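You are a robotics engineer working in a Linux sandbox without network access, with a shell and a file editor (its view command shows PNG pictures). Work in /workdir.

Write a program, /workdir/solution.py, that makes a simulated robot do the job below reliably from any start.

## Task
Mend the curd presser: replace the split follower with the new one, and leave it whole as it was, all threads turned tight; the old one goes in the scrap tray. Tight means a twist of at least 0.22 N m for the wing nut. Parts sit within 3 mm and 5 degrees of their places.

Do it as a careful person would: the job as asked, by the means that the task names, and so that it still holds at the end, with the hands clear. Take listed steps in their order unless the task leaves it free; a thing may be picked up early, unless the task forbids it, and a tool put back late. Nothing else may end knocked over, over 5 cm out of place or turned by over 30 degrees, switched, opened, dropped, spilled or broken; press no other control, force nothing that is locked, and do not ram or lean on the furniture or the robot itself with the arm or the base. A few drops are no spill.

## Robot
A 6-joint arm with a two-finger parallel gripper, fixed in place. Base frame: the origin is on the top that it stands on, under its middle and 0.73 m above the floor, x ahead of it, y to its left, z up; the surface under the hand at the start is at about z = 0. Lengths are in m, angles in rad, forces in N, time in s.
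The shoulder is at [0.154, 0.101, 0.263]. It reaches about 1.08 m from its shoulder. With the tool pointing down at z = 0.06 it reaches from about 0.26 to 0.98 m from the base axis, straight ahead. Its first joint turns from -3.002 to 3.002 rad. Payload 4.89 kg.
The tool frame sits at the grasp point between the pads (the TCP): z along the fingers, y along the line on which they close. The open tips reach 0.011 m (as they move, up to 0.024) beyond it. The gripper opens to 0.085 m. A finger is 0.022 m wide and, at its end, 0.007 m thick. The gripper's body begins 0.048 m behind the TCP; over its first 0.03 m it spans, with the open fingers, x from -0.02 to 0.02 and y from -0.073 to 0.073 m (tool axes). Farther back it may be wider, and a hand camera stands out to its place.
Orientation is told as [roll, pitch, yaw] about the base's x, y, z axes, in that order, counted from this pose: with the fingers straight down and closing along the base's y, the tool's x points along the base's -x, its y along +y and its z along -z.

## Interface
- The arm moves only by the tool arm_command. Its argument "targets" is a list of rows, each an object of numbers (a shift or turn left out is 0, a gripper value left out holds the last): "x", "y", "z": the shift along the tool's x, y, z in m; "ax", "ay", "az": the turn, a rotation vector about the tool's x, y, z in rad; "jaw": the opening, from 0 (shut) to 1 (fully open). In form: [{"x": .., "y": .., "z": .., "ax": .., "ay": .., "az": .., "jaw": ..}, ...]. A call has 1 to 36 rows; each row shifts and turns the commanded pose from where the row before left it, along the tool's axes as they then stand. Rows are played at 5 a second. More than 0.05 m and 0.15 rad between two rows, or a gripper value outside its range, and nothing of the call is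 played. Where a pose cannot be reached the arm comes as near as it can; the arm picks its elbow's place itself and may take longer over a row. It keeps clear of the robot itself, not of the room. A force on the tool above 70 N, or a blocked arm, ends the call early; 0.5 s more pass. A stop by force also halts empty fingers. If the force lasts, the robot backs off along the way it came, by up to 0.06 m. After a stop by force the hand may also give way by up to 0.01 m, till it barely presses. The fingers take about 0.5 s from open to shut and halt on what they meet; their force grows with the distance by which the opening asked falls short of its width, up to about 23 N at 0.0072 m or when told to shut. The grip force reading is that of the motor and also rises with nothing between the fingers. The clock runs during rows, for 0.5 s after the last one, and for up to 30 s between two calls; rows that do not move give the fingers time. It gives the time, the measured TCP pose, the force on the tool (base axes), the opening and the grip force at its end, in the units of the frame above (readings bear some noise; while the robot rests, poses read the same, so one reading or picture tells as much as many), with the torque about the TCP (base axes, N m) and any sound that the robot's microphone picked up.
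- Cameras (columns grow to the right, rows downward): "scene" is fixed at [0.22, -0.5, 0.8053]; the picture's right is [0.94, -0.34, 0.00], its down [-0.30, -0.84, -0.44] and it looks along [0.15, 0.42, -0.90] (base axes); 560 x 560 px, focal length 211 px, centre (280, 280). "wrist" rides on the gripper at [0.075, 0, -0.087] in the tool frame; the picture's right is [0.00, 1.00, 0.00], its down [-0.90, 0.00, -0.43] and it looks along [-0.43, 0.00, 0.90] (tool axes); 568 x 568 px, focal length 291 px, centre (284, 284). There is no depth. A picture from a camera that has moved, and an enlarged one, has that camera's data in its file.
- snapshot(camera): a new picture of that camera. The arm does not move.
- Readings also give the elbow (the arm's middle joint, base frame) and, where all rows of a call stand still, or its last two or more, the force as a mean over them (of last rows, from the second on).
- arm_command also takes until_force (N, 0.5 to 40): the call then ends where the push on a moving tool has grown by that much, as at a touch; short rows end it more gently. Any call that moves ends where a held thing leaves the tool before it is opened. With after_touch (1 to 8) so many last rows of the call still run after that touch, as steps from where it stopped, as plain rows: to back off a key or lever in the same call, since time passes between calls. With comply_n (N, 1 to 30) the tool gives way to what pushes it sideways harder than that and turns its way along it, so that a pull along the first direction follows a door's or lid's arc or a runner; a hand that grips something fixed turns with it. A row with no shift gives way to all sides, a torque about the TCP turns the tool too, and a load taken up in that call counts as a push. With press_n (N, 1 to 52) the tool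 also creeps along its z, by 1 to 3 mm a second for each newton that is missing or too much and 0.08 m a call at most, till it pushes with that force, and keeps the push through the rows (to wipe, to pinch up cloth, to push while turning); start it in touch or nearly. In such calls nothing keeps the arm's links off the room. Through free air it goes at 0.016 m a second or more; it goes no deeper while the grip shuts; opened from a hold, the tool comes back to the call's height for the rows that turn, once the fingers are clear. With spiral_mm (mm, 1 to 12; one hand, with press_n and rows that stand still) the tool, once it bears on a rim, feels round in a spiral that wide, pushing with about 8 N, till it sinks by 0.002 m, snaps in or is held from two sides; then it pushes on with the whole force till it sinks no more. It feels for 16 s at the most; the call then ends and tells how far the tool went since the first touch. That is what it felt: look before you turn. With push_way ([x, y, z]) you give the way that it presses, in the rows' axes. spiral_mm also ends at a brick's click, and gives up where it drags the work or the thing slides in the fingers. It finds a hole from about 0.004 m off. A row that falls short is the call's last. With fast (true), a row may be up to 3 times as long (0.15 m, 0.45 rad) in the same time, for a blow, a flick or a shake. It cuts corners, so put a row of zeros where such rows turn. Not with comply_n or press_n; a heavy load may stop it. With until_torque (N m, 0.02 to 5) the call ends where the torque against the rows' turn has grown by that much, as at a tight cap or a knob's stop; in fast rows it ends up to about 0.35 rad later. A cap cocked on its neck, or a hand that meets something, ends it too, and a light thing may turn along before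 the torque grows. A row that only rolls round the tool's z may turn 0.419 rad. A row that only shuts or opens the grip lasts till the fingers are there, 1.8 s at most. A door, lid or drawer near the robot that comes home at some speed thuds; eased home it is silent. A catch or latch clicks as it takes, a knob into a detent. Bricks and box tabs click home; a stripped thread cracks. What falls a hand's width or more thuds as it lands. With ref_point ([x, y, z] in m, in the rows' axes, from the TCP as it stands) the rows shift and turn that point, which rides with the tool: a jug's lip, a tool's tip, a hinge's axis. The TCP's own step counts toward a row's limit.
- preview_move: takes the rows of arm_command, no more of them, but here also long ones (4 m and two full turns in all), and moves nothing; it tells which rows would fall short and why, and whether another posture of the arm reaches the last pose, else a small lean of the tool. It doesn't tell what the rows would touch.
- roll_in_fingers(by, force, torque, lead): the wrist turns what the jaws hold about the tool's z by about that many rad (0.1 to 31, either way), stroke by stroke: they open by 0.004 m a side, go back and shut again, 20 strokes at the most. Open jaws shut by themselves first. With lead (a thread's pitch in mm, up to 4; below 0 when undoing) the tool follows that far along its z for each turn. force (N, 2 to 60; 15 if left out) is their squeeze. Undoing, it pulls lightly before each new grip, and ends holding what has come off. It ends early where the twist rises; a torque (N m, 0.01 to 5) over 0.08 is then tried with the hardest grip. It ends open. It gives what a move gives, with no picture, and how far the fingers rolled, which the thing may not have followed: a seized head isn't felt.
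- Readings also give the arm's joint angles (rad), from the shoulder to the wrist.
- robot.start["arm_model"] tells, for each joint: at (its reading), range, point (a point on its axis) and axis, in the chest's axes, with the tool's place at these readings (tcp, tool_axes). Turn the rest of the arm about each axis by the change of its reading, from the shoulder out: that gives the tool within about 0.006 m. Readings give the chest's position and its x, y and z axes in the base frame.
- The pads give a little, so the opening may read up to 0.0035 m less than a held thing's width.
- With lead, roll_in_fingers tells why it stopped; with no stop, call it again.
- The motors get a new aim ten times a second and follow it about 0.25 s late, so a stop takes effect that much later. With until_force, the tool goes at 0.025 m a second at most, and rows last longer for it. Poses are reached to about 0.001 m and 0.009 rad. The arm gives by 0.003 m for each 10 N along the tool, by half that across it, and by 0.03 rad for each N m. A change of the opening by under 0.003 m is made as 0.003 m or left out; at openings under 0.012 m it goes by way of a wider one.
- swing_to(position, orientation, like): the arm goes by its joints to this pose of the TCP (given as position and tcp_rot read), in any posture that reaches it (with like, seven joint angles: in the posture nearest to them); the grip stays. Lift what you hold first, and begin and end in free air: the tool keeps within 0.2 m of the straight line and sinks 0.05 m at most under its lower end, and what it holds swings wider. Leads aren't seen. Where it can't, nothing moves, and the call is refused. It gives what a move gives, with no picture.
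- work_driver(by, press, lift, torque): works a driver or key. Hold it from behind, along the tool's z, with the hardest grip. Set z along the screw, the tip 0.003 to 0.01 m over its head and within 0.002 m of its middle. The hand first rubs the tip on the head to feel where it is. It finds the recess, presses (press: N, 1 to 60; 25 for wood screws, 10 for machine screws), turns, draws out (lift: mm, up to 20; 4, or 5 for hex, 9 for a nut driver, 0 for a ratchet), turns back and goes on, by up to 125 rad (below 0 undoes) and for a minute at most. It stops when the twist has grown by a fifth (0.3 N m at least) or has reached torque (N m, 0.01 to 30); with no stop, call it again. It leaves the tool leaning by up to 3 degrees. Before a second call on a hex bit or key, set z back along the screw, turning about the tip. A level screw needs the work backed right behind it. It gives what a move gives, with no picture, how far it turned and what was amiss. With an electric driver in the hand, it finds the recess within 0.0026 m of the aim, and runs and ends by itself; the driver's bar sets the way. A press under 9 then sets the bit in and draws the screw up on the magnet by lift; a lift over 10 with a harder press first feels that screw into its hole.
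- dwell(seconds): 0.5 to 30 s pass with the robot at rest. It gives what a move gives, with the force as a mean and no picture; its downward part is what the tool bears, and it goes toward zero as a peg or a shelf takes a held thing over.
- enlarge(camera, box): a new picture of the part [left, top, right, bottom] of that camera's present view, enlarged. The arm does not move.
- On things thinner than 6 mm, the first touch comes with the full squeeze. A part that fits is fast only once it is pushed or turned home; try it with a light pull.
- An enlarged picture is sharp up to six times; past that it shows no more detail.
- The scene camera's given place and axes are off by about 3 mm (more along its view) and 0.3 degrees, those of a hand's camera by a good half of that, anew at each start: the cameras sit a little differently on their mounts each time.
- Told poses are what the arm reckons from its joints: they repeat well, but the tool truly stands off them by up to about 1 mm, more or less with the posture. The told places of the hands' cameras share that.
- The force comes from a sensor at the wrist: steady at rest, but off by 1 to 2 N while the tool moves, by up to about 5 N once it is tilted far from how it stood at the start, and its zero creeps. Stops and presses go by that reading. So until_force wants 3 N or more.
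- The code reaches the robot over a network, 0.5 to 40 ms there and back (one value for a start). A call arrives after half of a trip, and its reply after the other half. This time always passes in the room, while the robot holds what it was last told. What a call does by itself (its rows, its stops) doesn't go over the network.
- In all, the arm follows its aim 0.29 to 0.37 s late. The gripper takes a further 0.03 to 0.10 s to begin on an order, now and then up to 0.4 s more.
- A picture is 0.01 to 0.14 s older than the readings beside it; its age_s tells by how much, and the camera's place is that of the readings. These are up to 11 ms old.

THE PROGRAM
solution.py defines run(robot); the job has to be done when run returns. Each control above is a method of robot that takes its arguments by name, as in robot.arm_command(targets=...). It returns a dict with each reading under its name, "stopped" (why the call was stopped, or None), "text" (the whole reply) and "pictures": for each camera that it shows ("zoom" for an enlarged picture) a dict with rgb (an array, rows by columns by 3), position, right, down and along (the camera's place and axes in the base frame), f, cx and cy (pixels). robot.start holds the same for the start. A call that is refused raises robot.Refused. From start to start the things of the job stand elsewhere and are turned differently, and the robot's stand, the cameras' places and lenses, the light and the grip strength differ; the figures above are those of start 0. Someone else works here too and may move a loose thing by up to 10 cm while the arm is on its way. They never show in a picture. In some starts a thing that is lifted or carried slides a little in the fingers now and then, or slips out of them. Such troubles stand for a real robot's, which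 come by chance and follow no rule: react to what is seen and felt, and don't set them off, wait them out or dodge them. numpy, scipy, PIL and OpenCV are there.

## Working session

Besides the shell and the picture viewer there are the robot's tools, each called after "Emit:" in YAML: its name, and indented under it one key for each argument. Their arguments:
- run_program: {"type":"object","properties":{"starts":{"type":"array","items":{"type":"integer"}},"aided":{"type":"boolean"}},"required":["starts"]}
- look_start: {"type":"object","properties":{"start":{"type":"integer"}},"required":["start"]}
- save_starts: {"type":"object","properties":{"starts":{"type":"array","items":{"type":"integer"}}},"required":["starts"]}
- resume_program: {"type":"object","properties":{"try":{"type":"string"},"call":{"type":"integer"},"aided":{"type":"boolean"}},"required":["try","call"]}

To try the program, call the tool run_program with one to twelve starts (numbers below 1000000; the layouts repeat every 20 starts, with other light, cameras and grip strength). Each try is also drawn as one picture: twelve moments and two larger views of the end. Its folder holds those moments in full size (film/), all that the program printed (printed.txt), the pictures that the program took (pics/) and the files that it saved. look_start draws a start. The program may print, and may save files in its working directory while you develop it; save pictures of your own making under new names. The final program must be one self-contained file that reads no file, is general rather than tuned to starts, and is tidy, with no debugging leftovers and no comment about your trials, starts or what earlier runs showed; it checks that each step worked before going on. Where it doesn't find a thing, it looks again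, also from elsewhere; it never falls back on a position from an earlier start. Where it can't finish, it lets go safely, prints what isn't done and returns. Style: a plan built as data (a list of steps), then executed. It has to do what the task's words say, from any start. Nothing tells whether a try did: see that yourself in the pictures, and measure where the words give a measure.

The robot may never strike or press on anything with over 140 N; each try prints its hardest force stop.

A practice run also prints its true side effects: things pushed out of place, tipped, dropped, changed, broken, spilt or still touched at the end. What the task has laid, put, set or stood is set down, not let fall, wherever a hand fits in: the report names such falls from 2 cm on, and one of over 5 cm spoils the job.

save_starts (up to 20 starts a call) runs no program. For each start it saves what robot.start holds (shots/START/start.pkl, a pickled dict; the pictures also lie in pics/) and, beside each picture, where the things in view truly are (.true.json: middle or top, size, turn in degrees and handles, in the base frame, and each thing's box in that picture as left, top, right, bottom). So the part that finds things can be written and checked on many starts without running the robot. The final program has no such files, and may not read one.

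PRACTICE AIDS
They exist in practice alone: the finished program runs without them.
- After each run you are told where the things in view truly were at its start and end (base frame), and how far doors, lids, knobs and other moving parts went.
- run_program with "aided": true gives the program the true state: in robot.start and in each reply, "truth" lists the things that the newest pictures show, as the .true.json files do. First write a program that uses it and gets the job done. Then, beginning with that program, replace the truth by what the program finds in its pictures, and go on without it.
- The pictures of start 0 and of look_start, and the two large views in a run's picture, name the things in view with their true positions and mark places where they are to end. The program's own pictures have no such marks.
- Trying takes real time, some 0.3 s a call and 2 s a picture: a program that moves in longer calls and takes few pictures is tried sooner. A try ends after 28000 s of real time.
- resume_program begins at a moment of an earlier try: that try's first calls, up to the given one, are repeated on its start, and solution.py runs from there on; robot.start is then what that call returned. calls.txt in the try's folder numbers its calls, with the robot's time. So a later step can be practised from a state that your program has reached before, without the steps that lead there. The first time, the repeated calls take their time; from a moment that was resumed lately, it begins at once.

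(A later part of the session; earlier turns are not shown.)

```bash
cd /workdir; cat dev/p4_job.py dev/p9_dev.py
```

```text
# ---------------------------------------------------------------------------------- the job

TIGHT = 0.33             # N m: well over the 0.22 asked for
SNUG = 0.12              # N m: a nut that takes this much has stopped running freely


class Part:
    """A loose part: how it is gripped, where it belongs in the presser and where it is."""

    def __init__(self, kind, grip, width, jaw, look, home=None, mouth=None):
        self.kind, self.shape = kind, kind.shape
        self.grip = grip         # the TCP's height over its foot when it is held
        self.width = width
        self.jaw = jaw           # the opening that clears it
        self.look = look         # the TCP's height over its foot for a close look
        self.home = home         # in the presser's frame
        self.mouth = mouth       # the height at which its foot meets what it goes on or in
        self.pose = None
        self.hold = None         # in the hand's frame


def wing_nut(x):
    return Part(NUT_KIND, 0.026, 0.018, 0.6, 0.070, shift(x, 0, NUT_SEAT), STUD_TOP)


def follower():
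    return Part(FOLLOWER_KIND, 0.063, 0.036, 0.75, 0.150, shift(z=CURD_TOP), MOULD_TOP)


class Job:
    """The steps of the plan, and what they share."""

    def __init__(self, robot):
        self.robot = robot
        self.arm = Arm(robot)
        self.presser = None
        self.front = 1           # the presser's side, along its y, with the most bare bench
        self.load = None
        self.tray = Part(TRAY_KIND, 0, 0, 1.0, TRAVEL)
        self.parts = {
            "near nut": wing_nut(-STUD_X), "far nut": wing_nut(STUD_X),
            "cross bar": Part(BAR_KIND, 0.025, 0.036, 0.75, 0.150, shift(z=BAR_FOOT), STUD_TOP),
            "split follower": follower(), "new follower": follower()}

    # Looking

    def look(self, at=None, behind=Shape()):
        """A picture of the hand's camera, enlarged round the points `at` if they are given."""
        arm = self.arm
        arm.pause()
        camera = arm.hand @ arm.mount
        whole = View(self.robot.start["pictures"]["wrist"], camera)
        picture = self.picture("wrist", whole, at)
        return View(picture, camera, gripper(arm.gap).at(arm.hand) + behind)

    def picture(self, name, whole, at):
        size = min(whole.rgb.shape[:2])
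        if at is not None:
            pixels = whole.project(at)
            side = max(size / 5, 1.5 * np.ptp(pixels, axis=0).max())
            if side < 0.8 * size:
                middle = (pixels.min(axis=0) + pixels.max(axis=0)) / 2
                left, top = (int(n) for n in np.clip(middle - side / 2, 0, size - side - 1))
                box = [left, top, left + int(side), top + int(side)]
                return self.robot.enlarge(camera=name, box=box)["pictures"]["zoom"]
        return self.robot.snapshot(camera=name)["pictures"][name]

    def scene(self):
        return View(self.robot.snapshot(camera="scene")["pictures"]["scene"])

    def lookouts(self, centre, height, spacing):
        """Pictures from over a place, then from all round it, as far as the arm gets."""
        stations = [(0.0, 0.0, height, 0.0)] + [(0.0, 0.0, LOOKOUT, yaw) for yaw in (PI / 2, -PI / 2)]
        stations += [(x, y, LOOKOUT, 0.0) for x, y, _ in circle(spacing, 0, 6)]
        for x, y, z, yaw in stations:
            hand = self.arm.easy((centre[0] + x, centre[1] + y, z)) @ turn(z=yaw)
            if 0.3 < self.arm.radius(hand) < 0.9:
                try:
                    self.arm.rise(z if x or y else TRAVEL)
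                    self.arm.travel(hand)
                except Trouble:
                    continue
                yield self.look()

    def in_presser(self, pose):
        x, y, z = apply(inverse(self.presser), pose[:3, 3])
        return abs(x) < 0.1 and abs(y) < 0.03 and z > 0.05

    def others(self, part):
        return [other.pose for other in self.parts.values()
                if other is not part and other.pose is not None]

    def find(self, part):
        """Looks for a part round where it was last seen; gives the picture that shows it."""
        centre = (self.presser if part.pose is None else part.pose)[:2, 3]
        for view in self.lookouts(centre, TRAVEL, 0.25):
            for radius in (0.03, 0.16, 0.45):
                pose = sight(view, part.kind, centre, radius, taken=self.others(part))
                if pose is not None:
                    part.pose = pose
                    return view
        raise Trouble("it is nowhere to be seen")

    def view_at(self, part, guess, spread, yaws=(0.0,)):
        """Takes a close picture of a part; tells whether it is near the guessed pose."""
        behind = (STUDS + MOULD_WALL).at(self.presser)
        view = self.look(apply(guess, part.shape.corners()), behind)
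        grade, pose = best_fit(view, part.shape, [guess @ turn(z=yaw) for yaw in yaws], spread,
                               part.kind.margin * np.array([0.4, 0.25, 0.15, 0.08]))
        if grade > LIKELY:
            part.pose = pose
        return grade > LIKELY

    def over(self, part, pose, height):
        """The level hand this high over a part's pose, ready to grip it."""
        yaw = heading(pose if part.kind.period else self.presser)
        return self.arm.easy(pose[:3, 3] + height * UP, yaw, PI)

    # Finding the work

    def survey(self):
        """Finds the presser, the tray and the new follower, and calibrates the hand's camera."""
        self.arm.jaws(1.0)
        views = self.measure_presser()
        for name, part in self.parts.items():
            if name != "new follower":
                part.pose = self.presser @ part.home
        for part in (self.tray, self.parts["new follower"]):
            for view in views + [self.scene()]:
                part.pose = sight(view, part.kind, self.presser[:2, 3], 0.5, taken=self.others(part))
                if part.pose is not None:
                    break
            else:
                self.find(part)
        ground = Ground(views[0], self.presser, 0.35)
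        self.front = 1 if ground.cells[ground.bare][:, 1].mean() > 0 else -1

    def presser_leads(self):
        """Poses at which the presser may be, from ever more pictures."""
        pictures = self.robot.start["pictures"]
        for view in (View(pictures["scene"]), View(pictures["wrist"])):
            yield from seek(view, PRESSER_KIND, self.arm.base, 0.95, count=1)
        for view in self.lookouts(self.robot.start["position"], LOOKOUT, 0.35):
            for each in (view, self.scene()):
                yield from seek(each, PRESSER_KIND, self.arm.base, 0.95, count=1)

    def measure_presser(self):
        arm = self.arm
        for lead in self.presser_leads():
            if not 0.3 < arm.radius(lead) < 0.9:
                continue
            arm.rise(LOOKOUT)
            arm.travel(arm.easy(lead[:3, 3] + LOOKOUT * UP, heading(lead), PI))
            views = [self.look()]
            pose = sight(views[0], PRESSER_KIND, lead[:2, 3], 0.12)
            if pose is None:
                continue
            hand = arm.easy(pose[:3, 3] + TRAVEL * UP)
            for yaw in (-0.75 * PI, -0.25 * PI, 0.25 * PI, 0.75 * PI):
                arm.travel(hand @ turn(z=yaw))
                views.append(self.look())
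            pose, correction = calibrate(views[1:], pose)
            for view in views:
                view.camera = view.told @ correction
            if np.mean([support(view, PRESSER, pose) for view in views[1:]]) > LIKELY:
                arm.mount = arm.mount @ correction
                self.presser = arm.easy(pose[:3, 3], heading(pose), PI)
                return views
        raise Trouble("the presser is nowhere to be seen")

    def free_place(self, part):
        """A place on the bare bench beside the presser where a part can be laid."""
        arm = self.arm
        for height, yaw in ((LOOKOUT, 0.0), (LOOKOUT + 0.06, -self.front * PI / 3)):
            arm.travel(self.presser @ level((0, 0, height), yaw))
            ground = Ground(self.look(), self.presser, 0.5)
            for pose in self.others(part):
                ground.mark(pose, 0.025, False)
            half = part.shape.corners()[:, 0].max() - 0.02
            spots = ground.cells[::2, ::2].reshape(-1, 3)
            spots = spots[(self.front * spots[:, 1] > 0.16) & (np.linalg.norm(spots, axis=1) < 0.36)]
            line = np.linspace([-half, 0, 0], [half, 0, 0], 9)
            room = ground.room(spots[:, None] + line).min(axis=1)
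            cost = np.linalg.norm(spots, axis=1) - 4 * np.minimum(room, 0.085)
            for index in [i for i in np.argsort(cost) if room[i] > 0.055][:60:3]:
                place = self.presser @ shift(*spots[index])
                poses = [self.over(part, place, z) for z in (TRAVEL, part.grip)]
                if 0.33 < arm.radius(place) < 0.85 and arm.reaches(*poses):
                    return place
        raise Trouble("there is no free place on the bench")

    # Taking and putting

    def approach(self, part):
        """Brings the open hand close over a part that it has just seen there."""
        arm = self.arm
        arm.jaws(part.jaw)
        for _ in range(4):
            if self.in_presser(part.pose):
                hand = self.over(part, part.pose, part.look)
            else:
                hand = self.roomy_grip(part, self.find(part))
            arm.travel(hand)
            if self.view_at(part, part.pose, part.kind.spread(3 * MM, 0.1)):
                return
            part.pose = at_height(part.pose, 0.0)
        raise Trouble("it does not show where it should be")

    def roomy_grip(self, part, view):
        """The hand over a part on the bench, turned to where camera and knuckles have room."""
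        ground = Ground(view, level(part.pose[:3, 3] * [1, 1, 0], 0), 0.25)
        for point in np.linspace(-1, 1, 11) * max(0, part.shape.corners()[:, 0].max() - 0.05):
            ground.mark(part.pose @ shift(point), 0.075, True)
        hand = self.arm.easy(part.pose[:3, 3] + part.look * UP, heading(part.pose), part.kind.period)
        hands = [hand @ turn(z=yaw) for yaw in np.arange(0, 2 * PI, part.kind.period or PI / 8)]

        def merit(choice):
            bulk = apply(turn(z=heading(choice)), [(-0.08, 0, 0), (0, 0.05, 0), (0, -0.05, 0)])
            return min(ground.room(bulk).min(), 0.05) - 0.005 * abs(self.arm.twist(choice))

        return max((each for each in hands if abs(self.arm.twist(each)) < TWIST_LIMIT), key=merit)

    def grasp(self, part):
        """Closes the fingers on a part, wherever it is by now."""
        arm = self.arm
        for _ in range(4):
            self.approach(part)
            askew = wrap(heading(part.pose) - heading(arm.aim), PI) if part.kind.period else 0
            hand = level(part.pose[:3, 3] + part.grip * UP, heading(arm.aim) + askew)
            top = part.pose[2, 3] + part.shape.corners()[:, 2].max()
            arm.settle(at_height(hand, top + 0.028))
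            if not arm.feel(hand, 6, 4 * MM):
                arm.settle(hand)
                arm.jaws(0.0)
                if abs(arm.gap - part.width) < 4 * MM:
                    part.hold = shift(z=-part.grip)
                    self.load, arm.loaded = part, True
                    return
                arm.jaws(part.jaw)
            arm.rise(part.pose[2, 3] + part.look)
        raise Trouble("the fingers do not get hold of it")

    def take(self, part):
        """Lifts a part straight up, clear of what it sat on or in."""
        arm = self.arm
        for _ in range(3):
            self.grasp(part)
            start = arm.aim
            clear = part.mouth + 6 * MM if self.in_presser(part.pose) else part.pose[2, 3] + 0.01
            if not arm.feel(at_height(start, clear + part.grip), 9, 3 * MM):
                return
            arm.move(start)
            self.release()
            if part.kind is NUT_KIND and self.in_presser(part.pose):
                self.spin(part, 2 * PI)
            arm.rise(part.pose[2, 3] + part.look)
        raise Trouble("it does not come free")

    def release(self):
        part, self.load = self.load, None
        part.pose = self.arm.hand @ part.hold
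        self.arm.jaws(part.jaw)

    def check_hold(self, part):
        """Measures how a part sits in the fingers; tells whether it could be made out."""
        arm = self.arm
        view = self.look(apply(arm.hand @ part.hold, part.shape.corners()))
        slides = [(0, 0, 0, 0, 0, 0)] + [
            sign * np.array(six) for six in ((5 * MM, 0, 0, 0, 0, 0), (0, 0, 0, 0, 0.15, 0))
            for sign in (1, -1)]
        guesses = [arm.hand @ nudge(six) @ part.hold for six in slides]
        spin = {NUT_KIND: 0.2, BAR_KIND: 0.02, FOLLOWER_KIND: 0}[part.kind]
        grade, pose = best_fit(view, part.shape, guesses, (3 * MM, MM, 3 * MM, 0.01, 0.06, spin),
                               part.kind.margin * np.array([0.4, 0.25, 0.15, 0.08]), arm.hand)
        if grade > LIKELY:
            part.hold = inverse(arm.hand) @ pose
        return grade > LIKELY

    def lower(self, part, target, mouth, entry=np.eye(4)):
        """Lowers the held part to a pose; tells whether it came to rest there.

        From the height `mouth` down it may meet something; `entry` shifts it at that height.
        """
        arm = self.arm
        target = self.over(part, target, 0)
        arm.travel(at_height(target, mouth + 0.015) @ inverse(part.hold))
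        self.check_hold(part)
        arm.settle(entry @ at_height(target, mouth + 0.005) @ inverse(part.hold))
        met = arm.feel(shift(z=-0.008) @ target @ inverse(part.hold), 4, 1.5 * MM)
        return met and (arm.hand @ part.hold)[2, 3] < target[2, 3] + 4 * MM

    def carry(self, part, target, mouth, entries=(np.eye(4),)):
        """Takes a part to the pose that `target()` gives and sets it down there."""
        arm = self.arm
        for _ in range(4):
            try:
                self.take(part)
                pose = target()
                for entry in entries:
                    if self.lower(part, pose, mouth, entry):
                        break
                    arm.rise(mouth + part.grip + 0.01)
                else:
                    raise Trouble("it does not go into its place")
                self.release()
            except Slipped:
                print("  it slipped from the fingers")
                self.load, part.pose = None, at_height(arm.hand, 0.0)
                arm.rise(TRAVEL)
                continue
            arm.move(at_height(arm.aim, pose[2, 3] + part.look))
            if self.view_at(part, pose, part.kind.spread(3 * MM, 0.2)):
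                return
        raise Trouble("it does not stay where it is put")

    def lay_aside(self, part):
        place = self.free_place(part)
        self.carry(part, lambda: place, 0.005)

    def scrap(self, part):
        self.find(self.tray)
        self.carry(part, self.tray_floor, TRAY.corners()[:, 2].max())
        if apart(part.pose, self.tray.pose) > 0.025:
            raise Trouble("it is not in the tray")

    def tray_floor(self):
        """The middle of the tray, seen again past the follower in the fingers."""
        arm = self.arm
        for side in (0.07, -0.07):
            arm.travel(self.over(self.load, self.tray.pose, TRAVEL) @ shift(0.06, side))
            view = self.look(behind=FOLLOWER.at(arm.hand @ self.load.hold))
            pose = sight(view, TRAY_KIND, self.tray.pose[:2, 3], 0.2)
            if pose is not None:
                self.tray.pose = pose
                return at_height(pose, TRAY_FLOOR)
        raise Trouble("the tray is out of sight")

    def install(self, part):
        """Puts a part into its place in the presser; a nut goes on its stud's tip."""
        target = self.presser @ part.home
        first = np.eye(4)
        if part.kind is NUT_KIND:
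            target = shift(z=THREAD) @ target
        if part.kind is FOLLOWER_KIND:
            first = shift(*(self.mould() - self.presser)[:3, 3])
        entries = [first, first] + [shift(*way) @ first for way in circle(1.2 * MM, 0, 6)]
        self.carry(part, lambda: target, part.mouth, entries)

    def mould(self):
        """Where the empty mould stands; it has a little play on the board."""
        self.arm.travel(self.presser @ shift(z=TRAVEL))
        view = self.look(apply(self.presser, MOULD.corners()), STUDS.at(self.presser))
        grade, pose = best_fit(view, MOULD, [self.presser], (2 * MM, 2 * MM, 0, 0, 0, 0),
                               (3 * MM, 2 * MM, MM))
        if grade < LIKELY:
            raise Trouble("the mould is not in its place")
        return pose

    # Turning the nuts

    def view_nut(self, nut, rise=3 * MM, across=0.5 * MM):
        """Measures the height and the wings' heading of a nut on its stud."""
        yaws = [0.0] + [sign * k * PI / 10 for k in range(1, 6) for sign in (1, -1)]
        if not self.view_at(nut, nut.pose, (across, across, rise, 0, 0, 0.2), yaws):
            raise Trouble("the nut does not show on its stud")

    def reach_nut(self, nut, **spreads):
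        """Brings the open fingers down round a nut on its stud."""
        arm = self.arm
        arm.jaws(nut.jaw)
        arm.travel(self.over(nut, nut.pose, nut.look))
        self.view_nut(nut, **spreads)
        hand = self.over(nut, nut.pose, nut.grip)
        arm.settle(shift(z=0.025) @ hand)
        if arm.feel(hand, 6, 4 * MM):
            raise Trouble("something is in the fingers' way")
        arm.settle(hand)

    def roll(self, angle, **options):
        count = math.ceil(abs(angle) / 0.4)
        return self.arm.play([{"az": -angle / count}] * count, **options) if count else True

    def wind_back(self, nut, way):
        """Lines the open fingers up with the wings; gives the turn that is then free."""
        arm = self.arm
        twist = way * arm.twist(level(nut.pose[:3, 3], heading(nut.pose)))
        twist = PI / 2 + 0.6 - (PI / 2 + 0.6 - twist) % PI
        self.roll(arm.twist(arm.aim) - way * twist)
        return twist + PI / 2

    def spin(self, nut, angle):
        """Turns a nut by strokes, undoing it if the angle is positive; tells if it ran freely."""
        arm = self.arm
        way = math.copysign(1, angle)
        while way * angle > 0.01:
            stroke = way * min(self.wind_back(nut, way), abs(angle))
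            foot = np.clip(nut.pose[2, 3] + stroke * PITCH / (2 * PI), NUT_SEAT, NUT_SEAT + THREAD)
            hand = level((*nut.pose[:2, 3], foot + nut.grip), heading(arm.aim))
            if apart(arm.hand, hand) > 0.8 * MM:
                arm.settle(at_height(hand, arm.aim[2, 3]))
            arm.play([{"jaw": 0.0}, as_row(inverse(arm.aim) @ hand)])
            if abs(arm.gap - nut.width) > 4 * MM:
                raise Trouble("the fingers do not get hold of the nut")
            free = self.roll(stroke, **({} if way > 0 else {"until_torque": SNUG}))
            nut.pose = level((*nut.pose[:2, 3], foot), heading(arm.hand))
            arm.jaws(nut.jaw)
            if not free:
                return False
            angle -= stroke
        return True

    def unscrew(self, nut):
        """Undoes a nut until it rests loose on its stud's tip."""
        self.reach_nut(nut, rise=0, across=2 * MM)
        nut.home = inverse(self.presser) @ level(nut.pose[:3, 3], heading(self.presser))
        self.spin(nut, PI / 2)
        for _ in range(3):
            self.view_nut(nut)
            left = NUT_SEAT + THREAD - nut.pose[2, 3]
            if left < 0.6 * MM:
                return self.arm.rise(nut.pose[2, 3] + nut.look)
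            self.spin(nut, 2 * PI * left / PITCH + PI)
        raise Trouble("the nut does not rise on its thread")

    def run_down(self, nut):
        """Screws a nut down from its stud's tip until it bears on the bar."""
        self.reach_nut(nut)
        for _ in range(5):
            free = self.spin(nut, -2 * PI * (nut.pose[2, 3] - NUT_SEAT) / PITCH - 2 * PI)
            self.view_nut(nut)
            if not free and nut.pose[2, 3] < NUT_SEAT + MM:
                return self.arm.rise(nut.pose[2, 3] + nut.look)
            if not free:
                self.spin(nut, PI)
        raise Trouble("the nut does not run down its thread")

    def steady_torque(self):
        readings = []
        for _ in range(5):
            self.arm.pause()
            readings.append(self.arm.torque)
        return float(np.mean(readings))

    def tighten(self, nut):
        """Turns a seated nut on until the wrist feels it tight."""
        arm = self.arm
        self.reach_nut(nut)
        self.wind_back(nut, -1)
        arm.settle(level(nut.pose[:3, 3] + nut.grip * UP, heading(arm.aim)))
        zero = self.steady_torque()
        arm.jaws(0.0)
        start, torque = arm.twist(arm.aim), 0.0
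        while torque < TIGHT - 0.02 and arm.twist(arm.aim) - start < 1.4:
            self.arm.play([{"az": 0.03}] * max(1, round((TIGHT - torque) / 0.03)))
            torque = self.steady_torque() - zero
        nut.pose = level(nut.pose[:3, 3], heading(arm.hand))
        arm.jaws(nut.jaw)
        arm.rise(nut.pose[2, 3] + nut.look)
        print(f"  it took {torque:.2f} N m")
        if torque < TIGHT - 0.02:
            raise Trouble("the nut does not come tight")

    # Finishing

    def inspect(self):
        """Checks that every part of the presser is back in its place."""
        for name in ("cross bar", "near nut", "far nut"):
            part = self.parts[name]
            self.arm.travel(self.over(part, part.pose, part.look))
            if part.kind is NUT_KIND:
                self.view_nut(part)
            elif not self.view_at(part, part.pose, part.kind.spread(2 * MM, 0.05)):
                raise Trouble(f"the {name} does not show in its place")
            if np.linalg.norm((part.pose - self.presser @ part.home)[:3, 3]) > 3 * MM:
                raise Trouble(f"the {name} is out of its place")

    def withdraw(self):
        self.arm.rise(LOOKOUT)

    def give_up(self):
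        """Sets down what the fingers hold, opens them and lifts the hand clear."""
        arm, part = self.arm, self.load
        try:
            if arm.loaded:
                arm.rise(TRAVEL)
                arm.travel(at_height(self.free_place(part), 0.03) @ inverse(part.hold))
        except (Trouble, Slipped):
            pass
        try:
            if arm.loaded:
                arm.feel(at_height(arm.aim, part.grip - 0.01), 4, 2 * MM)
            arm.jaws(1.0)
            arm.rise(LOOKOUT)
        except (Trouble, Slipped):
            arm.jaws(1.0)


PLAN = [
    ("find the presser, the tray and the new follower", Job.survey),
    ("unscrew the near nut", Job.unscrew, "near nut"),
    ("lay the near nut aside", Job.lay_aside, "near nut"),
    ("unscrew the far nut", Job.unscrew, "far nut"),
    ("lay the far nut aside", Job.lay_aside, "far nut"),
    ("lay the cross bar aside", Job.lay_aside, "cross bar"),
    ("put the split follower in the scrap tray", Job.scrap, "split follower"),
    ("put the new follower in the mould", Job.install, "new follower"),
    ("put the cross bar on the studs", Job.install, "cross bar"),
    ("put the far nut on its stud", Job.install, "far nut"),
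    ("screw the far nut down", Job.run_down, "far nut"),
    ("put the near nut on its stud", Job.install, "near nut"),
    ("screw the near nut down", Job.run_down, "near nut"),
    ("tighten the far nut", Job.tighten, "far nut"),
    ("tighten the near nut", Job.tighten, "near nut"),
    ("check the presser", Job.inspect),
    ("lift the hand clear", Job.withdraw),
]


def run(robot):
    job = Job(robot)
    for number, (words, step, *names) in enumerate(PLAN):
        try:
            step(job, *(job.parts[name] for name in names))
        except (Trouble, robot.Refused) as trouble:
            job.give_up()
            print(f"Could not {words}: {trouble}.")
            print("Not done: " + "; ".join(entry[0] for entry in PLAN[number:]) + ".")
            return
        print(f"Done: {words}.")


# ======================================================================== DEV ONLY
import pickle as _pickle, time as _time, traceback as _tb, builtins as _bi, os as _os, sys as _sys
_LOG = open('log.txt', 'a')
_state = {'n': 0, 'truth': None, 'job': None, 'fit': 0, 't': 0}
def _log(*a):
    _LOG.write(' '.join(str(x) for x in a) + '\n'); _LOG.flush()
def print(*a):
    _log('##', *a)
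    if not str(a[0]).startswith('Done'): _bi.print(f"[{_state['t']:.0f}s]", *a)
def _p(T):
    e = Rotation.from_matrix(T[:3, :3]).as_euler('ZYX', degrees=True)
    return f"({T[0,3]*1e3:.1f} {T[1,3]*1e3:.1f} {T[2,3]*1e3:.1f} y{e[0]:.1f} p{e[1]:.1f} r{e[2]:.1f})"
def _who():
    names = [f.name for f in _tb.extract_stack() if not f.name.startswith('_') and f.name not in ('run', '<module>', 'play', 'call', '<lambda>', '<genexpr>')]
    return '.'.join(names[-3:])
class _Robot:
    def __init__(s, r): s._r = r; s.start = r.start; s.Refused = r.Refused
    def __getattr__(s, name):
        f = getattr(s._r, name)
        def call(**kw):
            try: rep = f(**kw)
            except s._r.Refused as e:
                _log('REFUSED', name, e); raise
            _state['n'] += 1
            if rep.get('truth'): _state['truth'] = rep['truth']
            if 'position' in rep and name != 'snapshot':
                _state['t'] = rep['t']
                p = np.array(rep['position']) * 1e3; r = np.array(rep['tcp_rot']) * 1e3
                known = ('t:', 'position', 'tcp_rot', 'ft_force', 'torque:', 'finger_gap', 'grasp_force', 'joint angles', 'elbow', 'joints allow', 'chest', 'mean force', 'stopped in', 'stops so far')
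                ex = ' | '.join(l for l in rep['text'].split('\n') if l and not l.startswith(known))
                o = {k: v for k, v in kw.items() if k.startswith('until')}
                _log(f"{_state['n']} t{rep['t']:.1f} {_who()} n{len(kw.get('targets', []))}{o or ''} p {p[0]:.1f} {p[1]:.1f} {p[2]:.1f} r {r[0]:.0f} {r[1]:.0f} {r[2]:.0f} j7 {rep['joint angles'][-1]:.2f} F{rep['ft_force']} Tz{rep['torque'][2]} g{rep['finger_gap']*1e3:.1f}", (rep['stopped'] or '')[:90], ex[:200])
            else:
                _log(_state['n'], name, _who(), rep['text'][:150].replace('\n', ' ') if name == 'preview_move' else '')
            return rep
        return call
_NAMES = {id(NUT): 'nut', id(BAR): 'bar', id(FOLLOWER): 'follower', id(TRAY): 'tray', id(PRESSER): 'presser', id(MOULD): 'mould'}
_best_fit = best_fit
def best_fit(view, shape, guesses, spread, reaches, axes=np.eye(4), **kw):
    guesses = list(guesses)
    out = _best_fit(view, shape, guesses, spread, reaches, axes, **kw)
    grade, pose = out
    _state['fit'] += 1; nm = _NAMES.get(id(shape), '?')
    if pose is None:
        _log(f"   FIT{_state['fit']} {nm} {_who()} none of {len(guesses)}")
    else:
        tr = ''
        if _state['truth']:
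            c = apply(pose, (shape.corners().min(0) + shape.corners().max(0)) / 2)
            L = [t for t in _state['truth'] if 'centre' in t and nm in t['name']]
            if L:
                t = min(L, key=lambda t: np.linalg.norm(c - t['centre'])); tr = f"TRUE {[round(x*1e3) for x in t['centre'][:2]]} z{t['foot_top_z'][0]*1e3:.0f} y{t['yaw']} t{t['tilt']}"
        rel = 'inhand' + _p(inverse(axes) @ pose) if not np.allclose(axes, np.eye(4)) else ''
        _log(f"   FIT{_state['fit']} {nm} {_who()} s{grade:.2f} of{len(guesses)} {_p(pose)} {rel} {tr}")
    _os.makedirs('fits', exist_ok=True)
    _pickle.dump(dict(n=_state['n'], focal=view.focal, centre=view.centre, camera=view.camera, solids=view.screen.solids, shape=nm, guesses=guesses, spread=spread, reaches=reaches, axes=axes, pose=pose, grade=grade, truth=_state['truth'], who=_who(),
                      png=cv2.imencode('.png', view.rgb.astype('u1')[..., ::-1])[1]), open(f"fits/{_state['fit']:03d}.pkl", 'wb'))
    return out
_calibrate = calibrate
def calibrate(views, presser):
    pose, c = _calibrate(views, presser)
    _log('   CAL', _p(pose), 'corr', _p(c), [round(support(v, PRESSER, pose), 2) for v in views])
    return pose, c
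_run = run
def run(robot):
    try:
        _run(_Robot(robot))
    except Exception:
        _log(_tb.format_exc()); raise
    _bi.print('end at', _state['t'], 'calls', _state['n'])
```

```bash
cd /workdir; cat dev/x_thread2.py dev/tools.py; grep -n "slipped" -B 30 -A 30 runs/013_start5/log.txt | cut -c1-230 | head -100
```

```text
def _down(job, nut, strokes=19):
    global NUT_SEAT, THREAD
    job.reach_nut(nut); print('engage', _p(nut.pose))
    NUT_SEAT -= 0.005; THREAD += 0.005
    total = 0; last = heading(nut.pose); out = []
    for k in range(strokes):
        room = job.wind_back(nut, -1); y0 = job.arm.twist(job.arm.aim)
        free = job.spin(nut, -room + 0.005); total += job.arm.twist(job.arm.aim) - y0
        if k in (1, 5, 10) or k > 11 or not free:
            job.view_nut(nut); out.append(f"{math.degrees(total):.0f}:{nut.pose[2,3]*1e3:.1f}/{math.degrees(heading(nut.pose)):.0f}")
        if not free: break
    NUT_SEAT += 0.005; THREAD -= 0.005
    print('free' if free else 'STOP', ' '.join(out))
    job.arm.rise(0.24)

def _off(job, nut):
    job.reach_nut(nut, rise=0, across=2 * MM)
    nut.home = inverse(job.presser) @ level(nut.pose[:3, 3], heading(job.presser))
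    job.spin(nut, PI / 2); job.view_nut(nut); job.spin(nut, 12.5 * PI); job.view_nut(nut); job.arm.rise(0.235)

def _run(robot):
    job = Job(robot); arm = job.arm
    arm.jaws(1.0); views = job.measure_presser(); job.front = -1
    near, far = job.parts['near nut'], job.parts['far nut']
    for p in (near, far): p.pose = job.presser @ p.home
    x = robot.start['position'][0]
    if abs(x - 0.5775) < 0.002:      # 5
        _off(job, near); job.lay_aside(near); _off(job, far); job.install(far); _down(job, far)
    elif abs(x - 0.4505) < 0.001:    # 2
        _off(job, far); job.install(far); _down(job, far)
    elif abs(x - 0.4481) < 0.001:    # 0
        _off(job, near); job.install(near); _down(job, near)
    else:
        _off(job, far); far.home = far.home @ turn(z=0.8); job.install(far); _down(job, far)
    arm.rise(0.3)
import pickle, json, glob, sys, time, numpy as np, cv2, math
from scipy.spatial.transform import Rotation
np.set_printoptions(precision=2,suppress=True,linewidth=200)
import importlib.util, types
def load(*parts):
    m=types.ModuleType('sol')
    src='\n'.join(open(f'/workdir/dev/{p}.py').read() for p in parts)
    exec(compile(src,'sol','exec'),m.__dict__); return m
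def toolpose(pos,rot):
    T=np.eye(4); T[:3,:3]=Rotation.from_euler('xyz',rot).as_matrix()@np.diag([-1.,1,-1]); T[:3,3]=pos; return T
def draw(S,view,items,zoom=1,text=''):
    im=cv2.resize(view.rgb.clip(0,255).astype('u1'),None,fx=zoom,fy=zoom,interpolation=cv2.INTER_CUBIC)
    for shape,pose in items:
        pts,across,found,w=S.match_edges(view,shape,pose,0)
        if not len(pts): continue
        px=view.project(S.apply(pose,pts)); miss=np.abs(((px-found)*across).sum(1))
        sl=max(1.2,0.25e-3*view.scale(pose[:3,3]))
        for p,m,ww in zip(px,miss,w):
            cv2.circle(im,tuple(int(round(x*16)) for x in (p+0.5)*zoom-0.5),16,(0,255,0) if m<sl and ww>0.2 else (255,0,255),-1,cv2.LINE_AA,4)
    cv2.putText(im,text,(4,16),0,0.5,(255,255,0),1)
    return im
def sheet(ims,out='/tmp/m.png',cols=3,size=None):
    size=size or ims[0].shape[0]; rows=(len(ims)+cols-1)//cols
    W=np.zeros((rows*size,cols*size,3),'u1')
    for k,im in enumerate(ims): W[k//cols*size:(k//cols+1)*size,k%cols*size:(k%cols+1)*size]=cv2.resize(im,(size,size),interpolation=cv2.INTER_AREA)
    cv2.imwrite(out,W[...,::-1])
def truepose(S,t):
    return S.shift(t['centre'][0],t['centre'][1],t['foot_top_z'][0])@S.turn(z=math.radians(t['yaw']))
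def readpic(path):
    d=json.load(open(path[:-4]+'.json')); d['rgb']=cv2.imread(path)[...,::-1].copy(); return d
def tool_of(pic):
    # tool pose from the told wrist camera
    C=np.eye(4); C[:3,:3]=Rotation.from_matrix(np.column_stack([pic['right'],pic['down'],pic['along']])).as_matrix(); C[:3,3]=pic['position']
    M=np.eye(4); a=0.4444; M[:3,:3]=np.column_stack([[0,1,0],[-math.cos(a),0,-math.sin(a)],[-math.sin(a),0,math.cos(a)]]); M[:3,3]=[0.075,0,-0.087]
    return C@np.linalg.inv(M)
92-88 t143.5 spin n2 p 299.4 -434.7 188.7 r 2 -2 -2915 j7 1.57 F[0.2, -0.7, 0.3] Tz0.01 g18.0  
93-89 t144.7 spin.roll n3 p 299.4 -434.9 188.7 r 4 0 -1970 j7 0.63 F[0.2, -0.6, -0.7] Tz0.01 g18.0  
94-90 t145.7 spin.jaws n1 p 299.4 -434.9 188.7 r 4 0 -1970 j7 0.63 F[0.2, -0.5, -0.6] Tz0.02 g50.8  
95-91 t146.8 view_at.look.pause n0 p 299.4 -434.9 188.7 r 4 0 -1970 j7 0.63 F[0.3, -0.2, -0.3] Tz0.01 g50.8  
96-92 enlarge view_at.look.picture 
97-   FIT4 nut view_nut.view_at.best_fit s0.98 of11 (299.4 -434.8 163.3 y-114.5 p0.0 r0.0)  TRUE [300, -435] z163 y66.0 t0
98-93 t147.9 rise.move n2 p 299.5 -434.7 234.4 r 4 0 -1970 j7 0.63 F[0.7, -0.6, -0.5] Tz0.0 g50.8  
99-94 t148.7 travel.rise.move n1 p 299.3 -435.0 259.8 r 4 0 -1970 j7 0.63 F[0.1, -0.1, 0.1] Tz0.02 g50.8  
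100-95 preview_move free_place.travel.reaches every row is in reach
101-96 t150.1 free_place.travel.move n4 p 300.1 -519.8 359.6 r 3 0 -1573 j7 0.20 F[-0.4, 0.4, -0.9] Tz0.01 g50.8  
102-97 t151.1 free_place.look.pause n0 p 300.1 -519.5 359.1 r 4 -1 -1574 j7 0.20 F[-0.4, 0.6, -0.3] Tz0.0 g50.8  
103-98 snapshot free_place.look.picture 
104-99 preview_move lay_aside.free_place.reaches every row is in reach
105-100 t152.0 grasp.approach.jaws n1 p 300.1 -519.5 359.1 r 4 -1 -1574 j7 0.20 F[-0.2, 0.4, -0.3] Tz-0.01 g50.8  
106-101 preview_move approach.travel.reaches every row is in reach
107-102 t153.4 approach.travel.move n4 p 299.7 -434.3 260.0 r 4 2 -1993 j7 0.65 F[-0.5, -1.1, 0.2] Tz0.01 g50.8  
108-103 t154.2 approach.travel.move n1 p 299.6 -434.3 233.0 r 2 3 -1993 j7 0.65 F[-0.1, -0.9, -0.9] Tz0.03 g50.8  
109-104 t155.3 view_at.look.pause n0 p 299.6 -434.4 233.1 r 2 3 -1993 j7 0.65 F[-0.1, -0.6, -0.5] Tz0.03 g50.8  
110-105 enlarge view_at.look.picture 
111-   FIT5 nut approach.view_at.best_fit s0.96 of1 (299.4 -434.5 163.3 y-114.7 p0.0 r0.0)  TRUE [300, -435] z163 y66.0 t0
112-106 t156.2 grasp.settle.move n1 p 299.6 -433.6 211.5 r 3 2 -2002 j7 0.66 F[-0.1, -0.8, -0.1] Tz0.02 g50.8  
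113-107 t157.0 grasp.settle.move n1 p 299.6 -434.6 212.5 r 3 2 -2000 j7 0.66 F[0.3, -0.9, -0.3] Tz0.01 g50.8  
114-108 t158.8 take.grasp.feel n6{'until_force': 6} p 300.0 -434.9 189.7 r 4 2 -2002 j7 0.66 F[-0.1, -0.5, -0.7] Tz0.02 g50.8  
115-109 t159.6 grasp.settle.move n1 p 300.0 -435.0 189.8 r 4 2 -2002 j7 0.66 F[0.0, -0.2, -0.5] Tz0.02 g50.8  
116-110 t160.8 take.grasp.jaws n1 p 299.9 -435.0 189.8 r 4 2 -2002 j7 0.66 F[0.2, -0.2, -0.3] Tz0.02 g18.0  
117-111 t162.6 carry.take.feel n6{'until_force': 9} p 299.6 -434.6 207.0 r 4 2 -2002 j7 0.66 F[0.7, -0.2, -1.2] Tz0.01 g18.0  
118-112 t163.8 travel.rise.move n3 p 299.9 -434.7 260.7 r 4 2 -2002 j7 0.66 F[0.2, -0.4, -0.9] Tz-0.02 g18.0  
119-113 preview_move lower.travel.reaches every row is in reach
120-114 t166.1 lower.travel.move n8 p 129.2 -520.5 260.5 r 0 0 -1569 j7 -0.13 F[0.3, -0.1, -0.6] Tz0.03 g18.0  
121-115 t168.1 lower.travel.move n9 p 129.7 -520.0 70.7 r -2 0 -1567 j7 -0.13 F[0.6, -0.7, -0.1] Tz0.02 g0.0 stopped in row 9: the held thing left the tool; the commanded pose is now the measured one heard: thud
122:##   it slipped from the fingers
123-116 t169.7 carry.rise.move n5 p 129.4 -519.8 261.1 r -4 -4 -1567 j7 -0.13 F[-0.4, -0.3, -0.3] Tz0.01 g0.0  
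124-117 t170.9 grasp.approach.jaws n1 p 129.5 -519.8 261.1 r -2 -4 -1567 j7 -0.13 F[-0.4, -0.5, -0.2] Tz0.01 g51.2  
125-118 t171.7 lookouts.travel.move n1 p 129.5 -519.5 259.9 r -4 -3 -1694 j7 0.00 F[0.3, -0.5, -0.7] Tz0.01 g51.2  
126-119 t172.7 lookouts.look.pause n0 p 129.5 -519.5 259.9 r -4 -3 -1693 j7 -0.00 F[0.5, -0.4, -0.7] Tz0.01 g51.2  
127-120 snapshot lookouts.look.picture 
128-   FIT6 nut find.sight.best_fit s0.74 of1 (128.9 -520.3 0.0 y52.5 p0.0 r0.0)  TRUE [130, -521] z0 y52.0 t0
129-121 t174.4 approach.travel.move n4 p 128.3 -520.6 260.8 r 3 0 -2227 j7 0.53 F[0.3, -0.4, -0.2] Tz0.0 g51.2  
130-122 t176.0 approach.travel.move n5 p 128.5 -519.7 69.8 r 2 2 -2226 j7 0.53 F[0.7, -0.6, -0.1] Tz0.02 g51.2  
131-123 t177.1 view_at.look.pause n0 p 128.4 -519.9 70.3 r 3 0 -2226 j7 0.53 F[1.0, -0.6, -0.2] Tz0.03 g51.2  
132-124 enlarge view_at.look.picture 
133-   FIT7 nut approach.view_at.best_fit s0.98 of1 (129.2 -520.7 0.0 y52.1 p0.0 r0.0)  TRUE [130, -521] z0 y52.0 t0
134-125 t178.0 grasp.settle.move n1 p 128.4 -520.6 48.9 r 3 -2 -2234 j7 0.53 F[0.2, -0.3, 0.2] Tz0.03 g51.2  
135-126 t179.8 take.grasp.feel n6{'until_force': 6} p 128.5 -520.6 26.8 r 3 -2 -2234 j7 0.53 F[0.2, -0.4, 0.6] Tz0.03 g51.2  
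136-127 t180.6 grasp.settle.move n1 p 128.6 -520.5 26.8 r 3 -2 -2234 j7 0.53 F[0.2, -0.4, 0.4] Tz0.04 g51.2  
137-128 t181.8 take.grasp.jaws n1 p 128.6 -520.5 26.8 r 3 -2 -2234 j7 0.53 F[0.4, -0.7, 0.5] Tz0.04 g18.0  
138-129 t183.2 carry.take.feel n4{'until_force': 9} p 128.6 -521.1 36.8 r 3 -2 -2234 j7 0.53 F[-0.1, 0.0, -0.8] Tz0.02 g18.0  
139-130 t185.6 travel.rise.move n9 p 128.9 -520.2 261.0 r 3 -2 -2234 j7 0.53 F[0.6, -0.7, -0.6] Tz-0.01 g18.0  
140-131 t187.2 lower.travel.move n5 p 128.9 -519.2 260.4 r -2 -3 -1567 j7 -0.13 F[-0.6, -0.8, -0.3] Tz0.01 g18.0  
141-132 t189.6 lower.travel.move n9 p 128.9 -519.9 46.4 r -2 -4 -1571 j7 -0.13 F[-0.4, -0.6, 0.1] Tz0.02 g18.0  
142-133 t190.6 check_hold.look.pause n0 p 128.9 -519.9 46.8 r -2 -4 -1571 j7 -0.13 F[-0.3, -0.4, 0.0] Tz0.03 g18.0  
143-134 enlarge check_hold.look.picture 
144-   FIT8 nut lower.check_hold.best_fit s0.98 of5 (128.7 -519.8 19.8 y-89.9 p-0.2 r-0.5) inhand(-0.2 -0.2 -27.0 y0.1 p0.0 r-0.4) TRUE [129, -520] z20 y90.0 t0
145-135 t191.5 lower.settle.move n1 p 128.8 -519.9 37.4 r 7 -5 -1571 j7 -0.13 F[-0.3, -0.4, -0.2] Tz0.04 g18.0  
146-136 t194.0 carry.lower.feel n12{'until_force': 4} p 128.9 -519.9 26.8 r 7 -3 -1571 j7 -0.13 F[0.3, -1.1, 1.0] Tz0.02 g18.0 stopped in row 10: the force on the tool changed by as much as was asked; the commanded po 
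147-137 t195.0 lower.feel.pause n0 p 128.9 -519.9 26.8 r 7 -3 -1571 j7 -0.13 F[0.5, -1.2, 0.5] Tz0.02 g18.0  
148-138 t196.0 carry.release.jaws n1 p 128.9 -519.9 26.8 r 9 5 -1571 j7 -0.13 F[0.3, -0.4, -0.1] Tz0.03 g50.8  
149-139 t197.0 lay_aside.carry.move n2 p 128.7 -519.9 70.0 r 9 0 -1571 j7 -0.13 F[0.5, -0.7, -0.2] Tz0.0 g50.8  
150-140 t198.0 view_at.look.pause n0 p 128.7 -520.0 69.9 r 9 0 -1571 j7 -0.13 F[0.2, -0.7, -0.3] Tz0.0 g50.8  
151-141 enlarge view_at.look.picture 
152-   FIT9 nut carry.view_at.best_fit s0.95 of1 (128.8 -519.3 0.0 y-89.8 p0.0 r0.0)  TRUE [129, -520] z0 y90.0 t0
```

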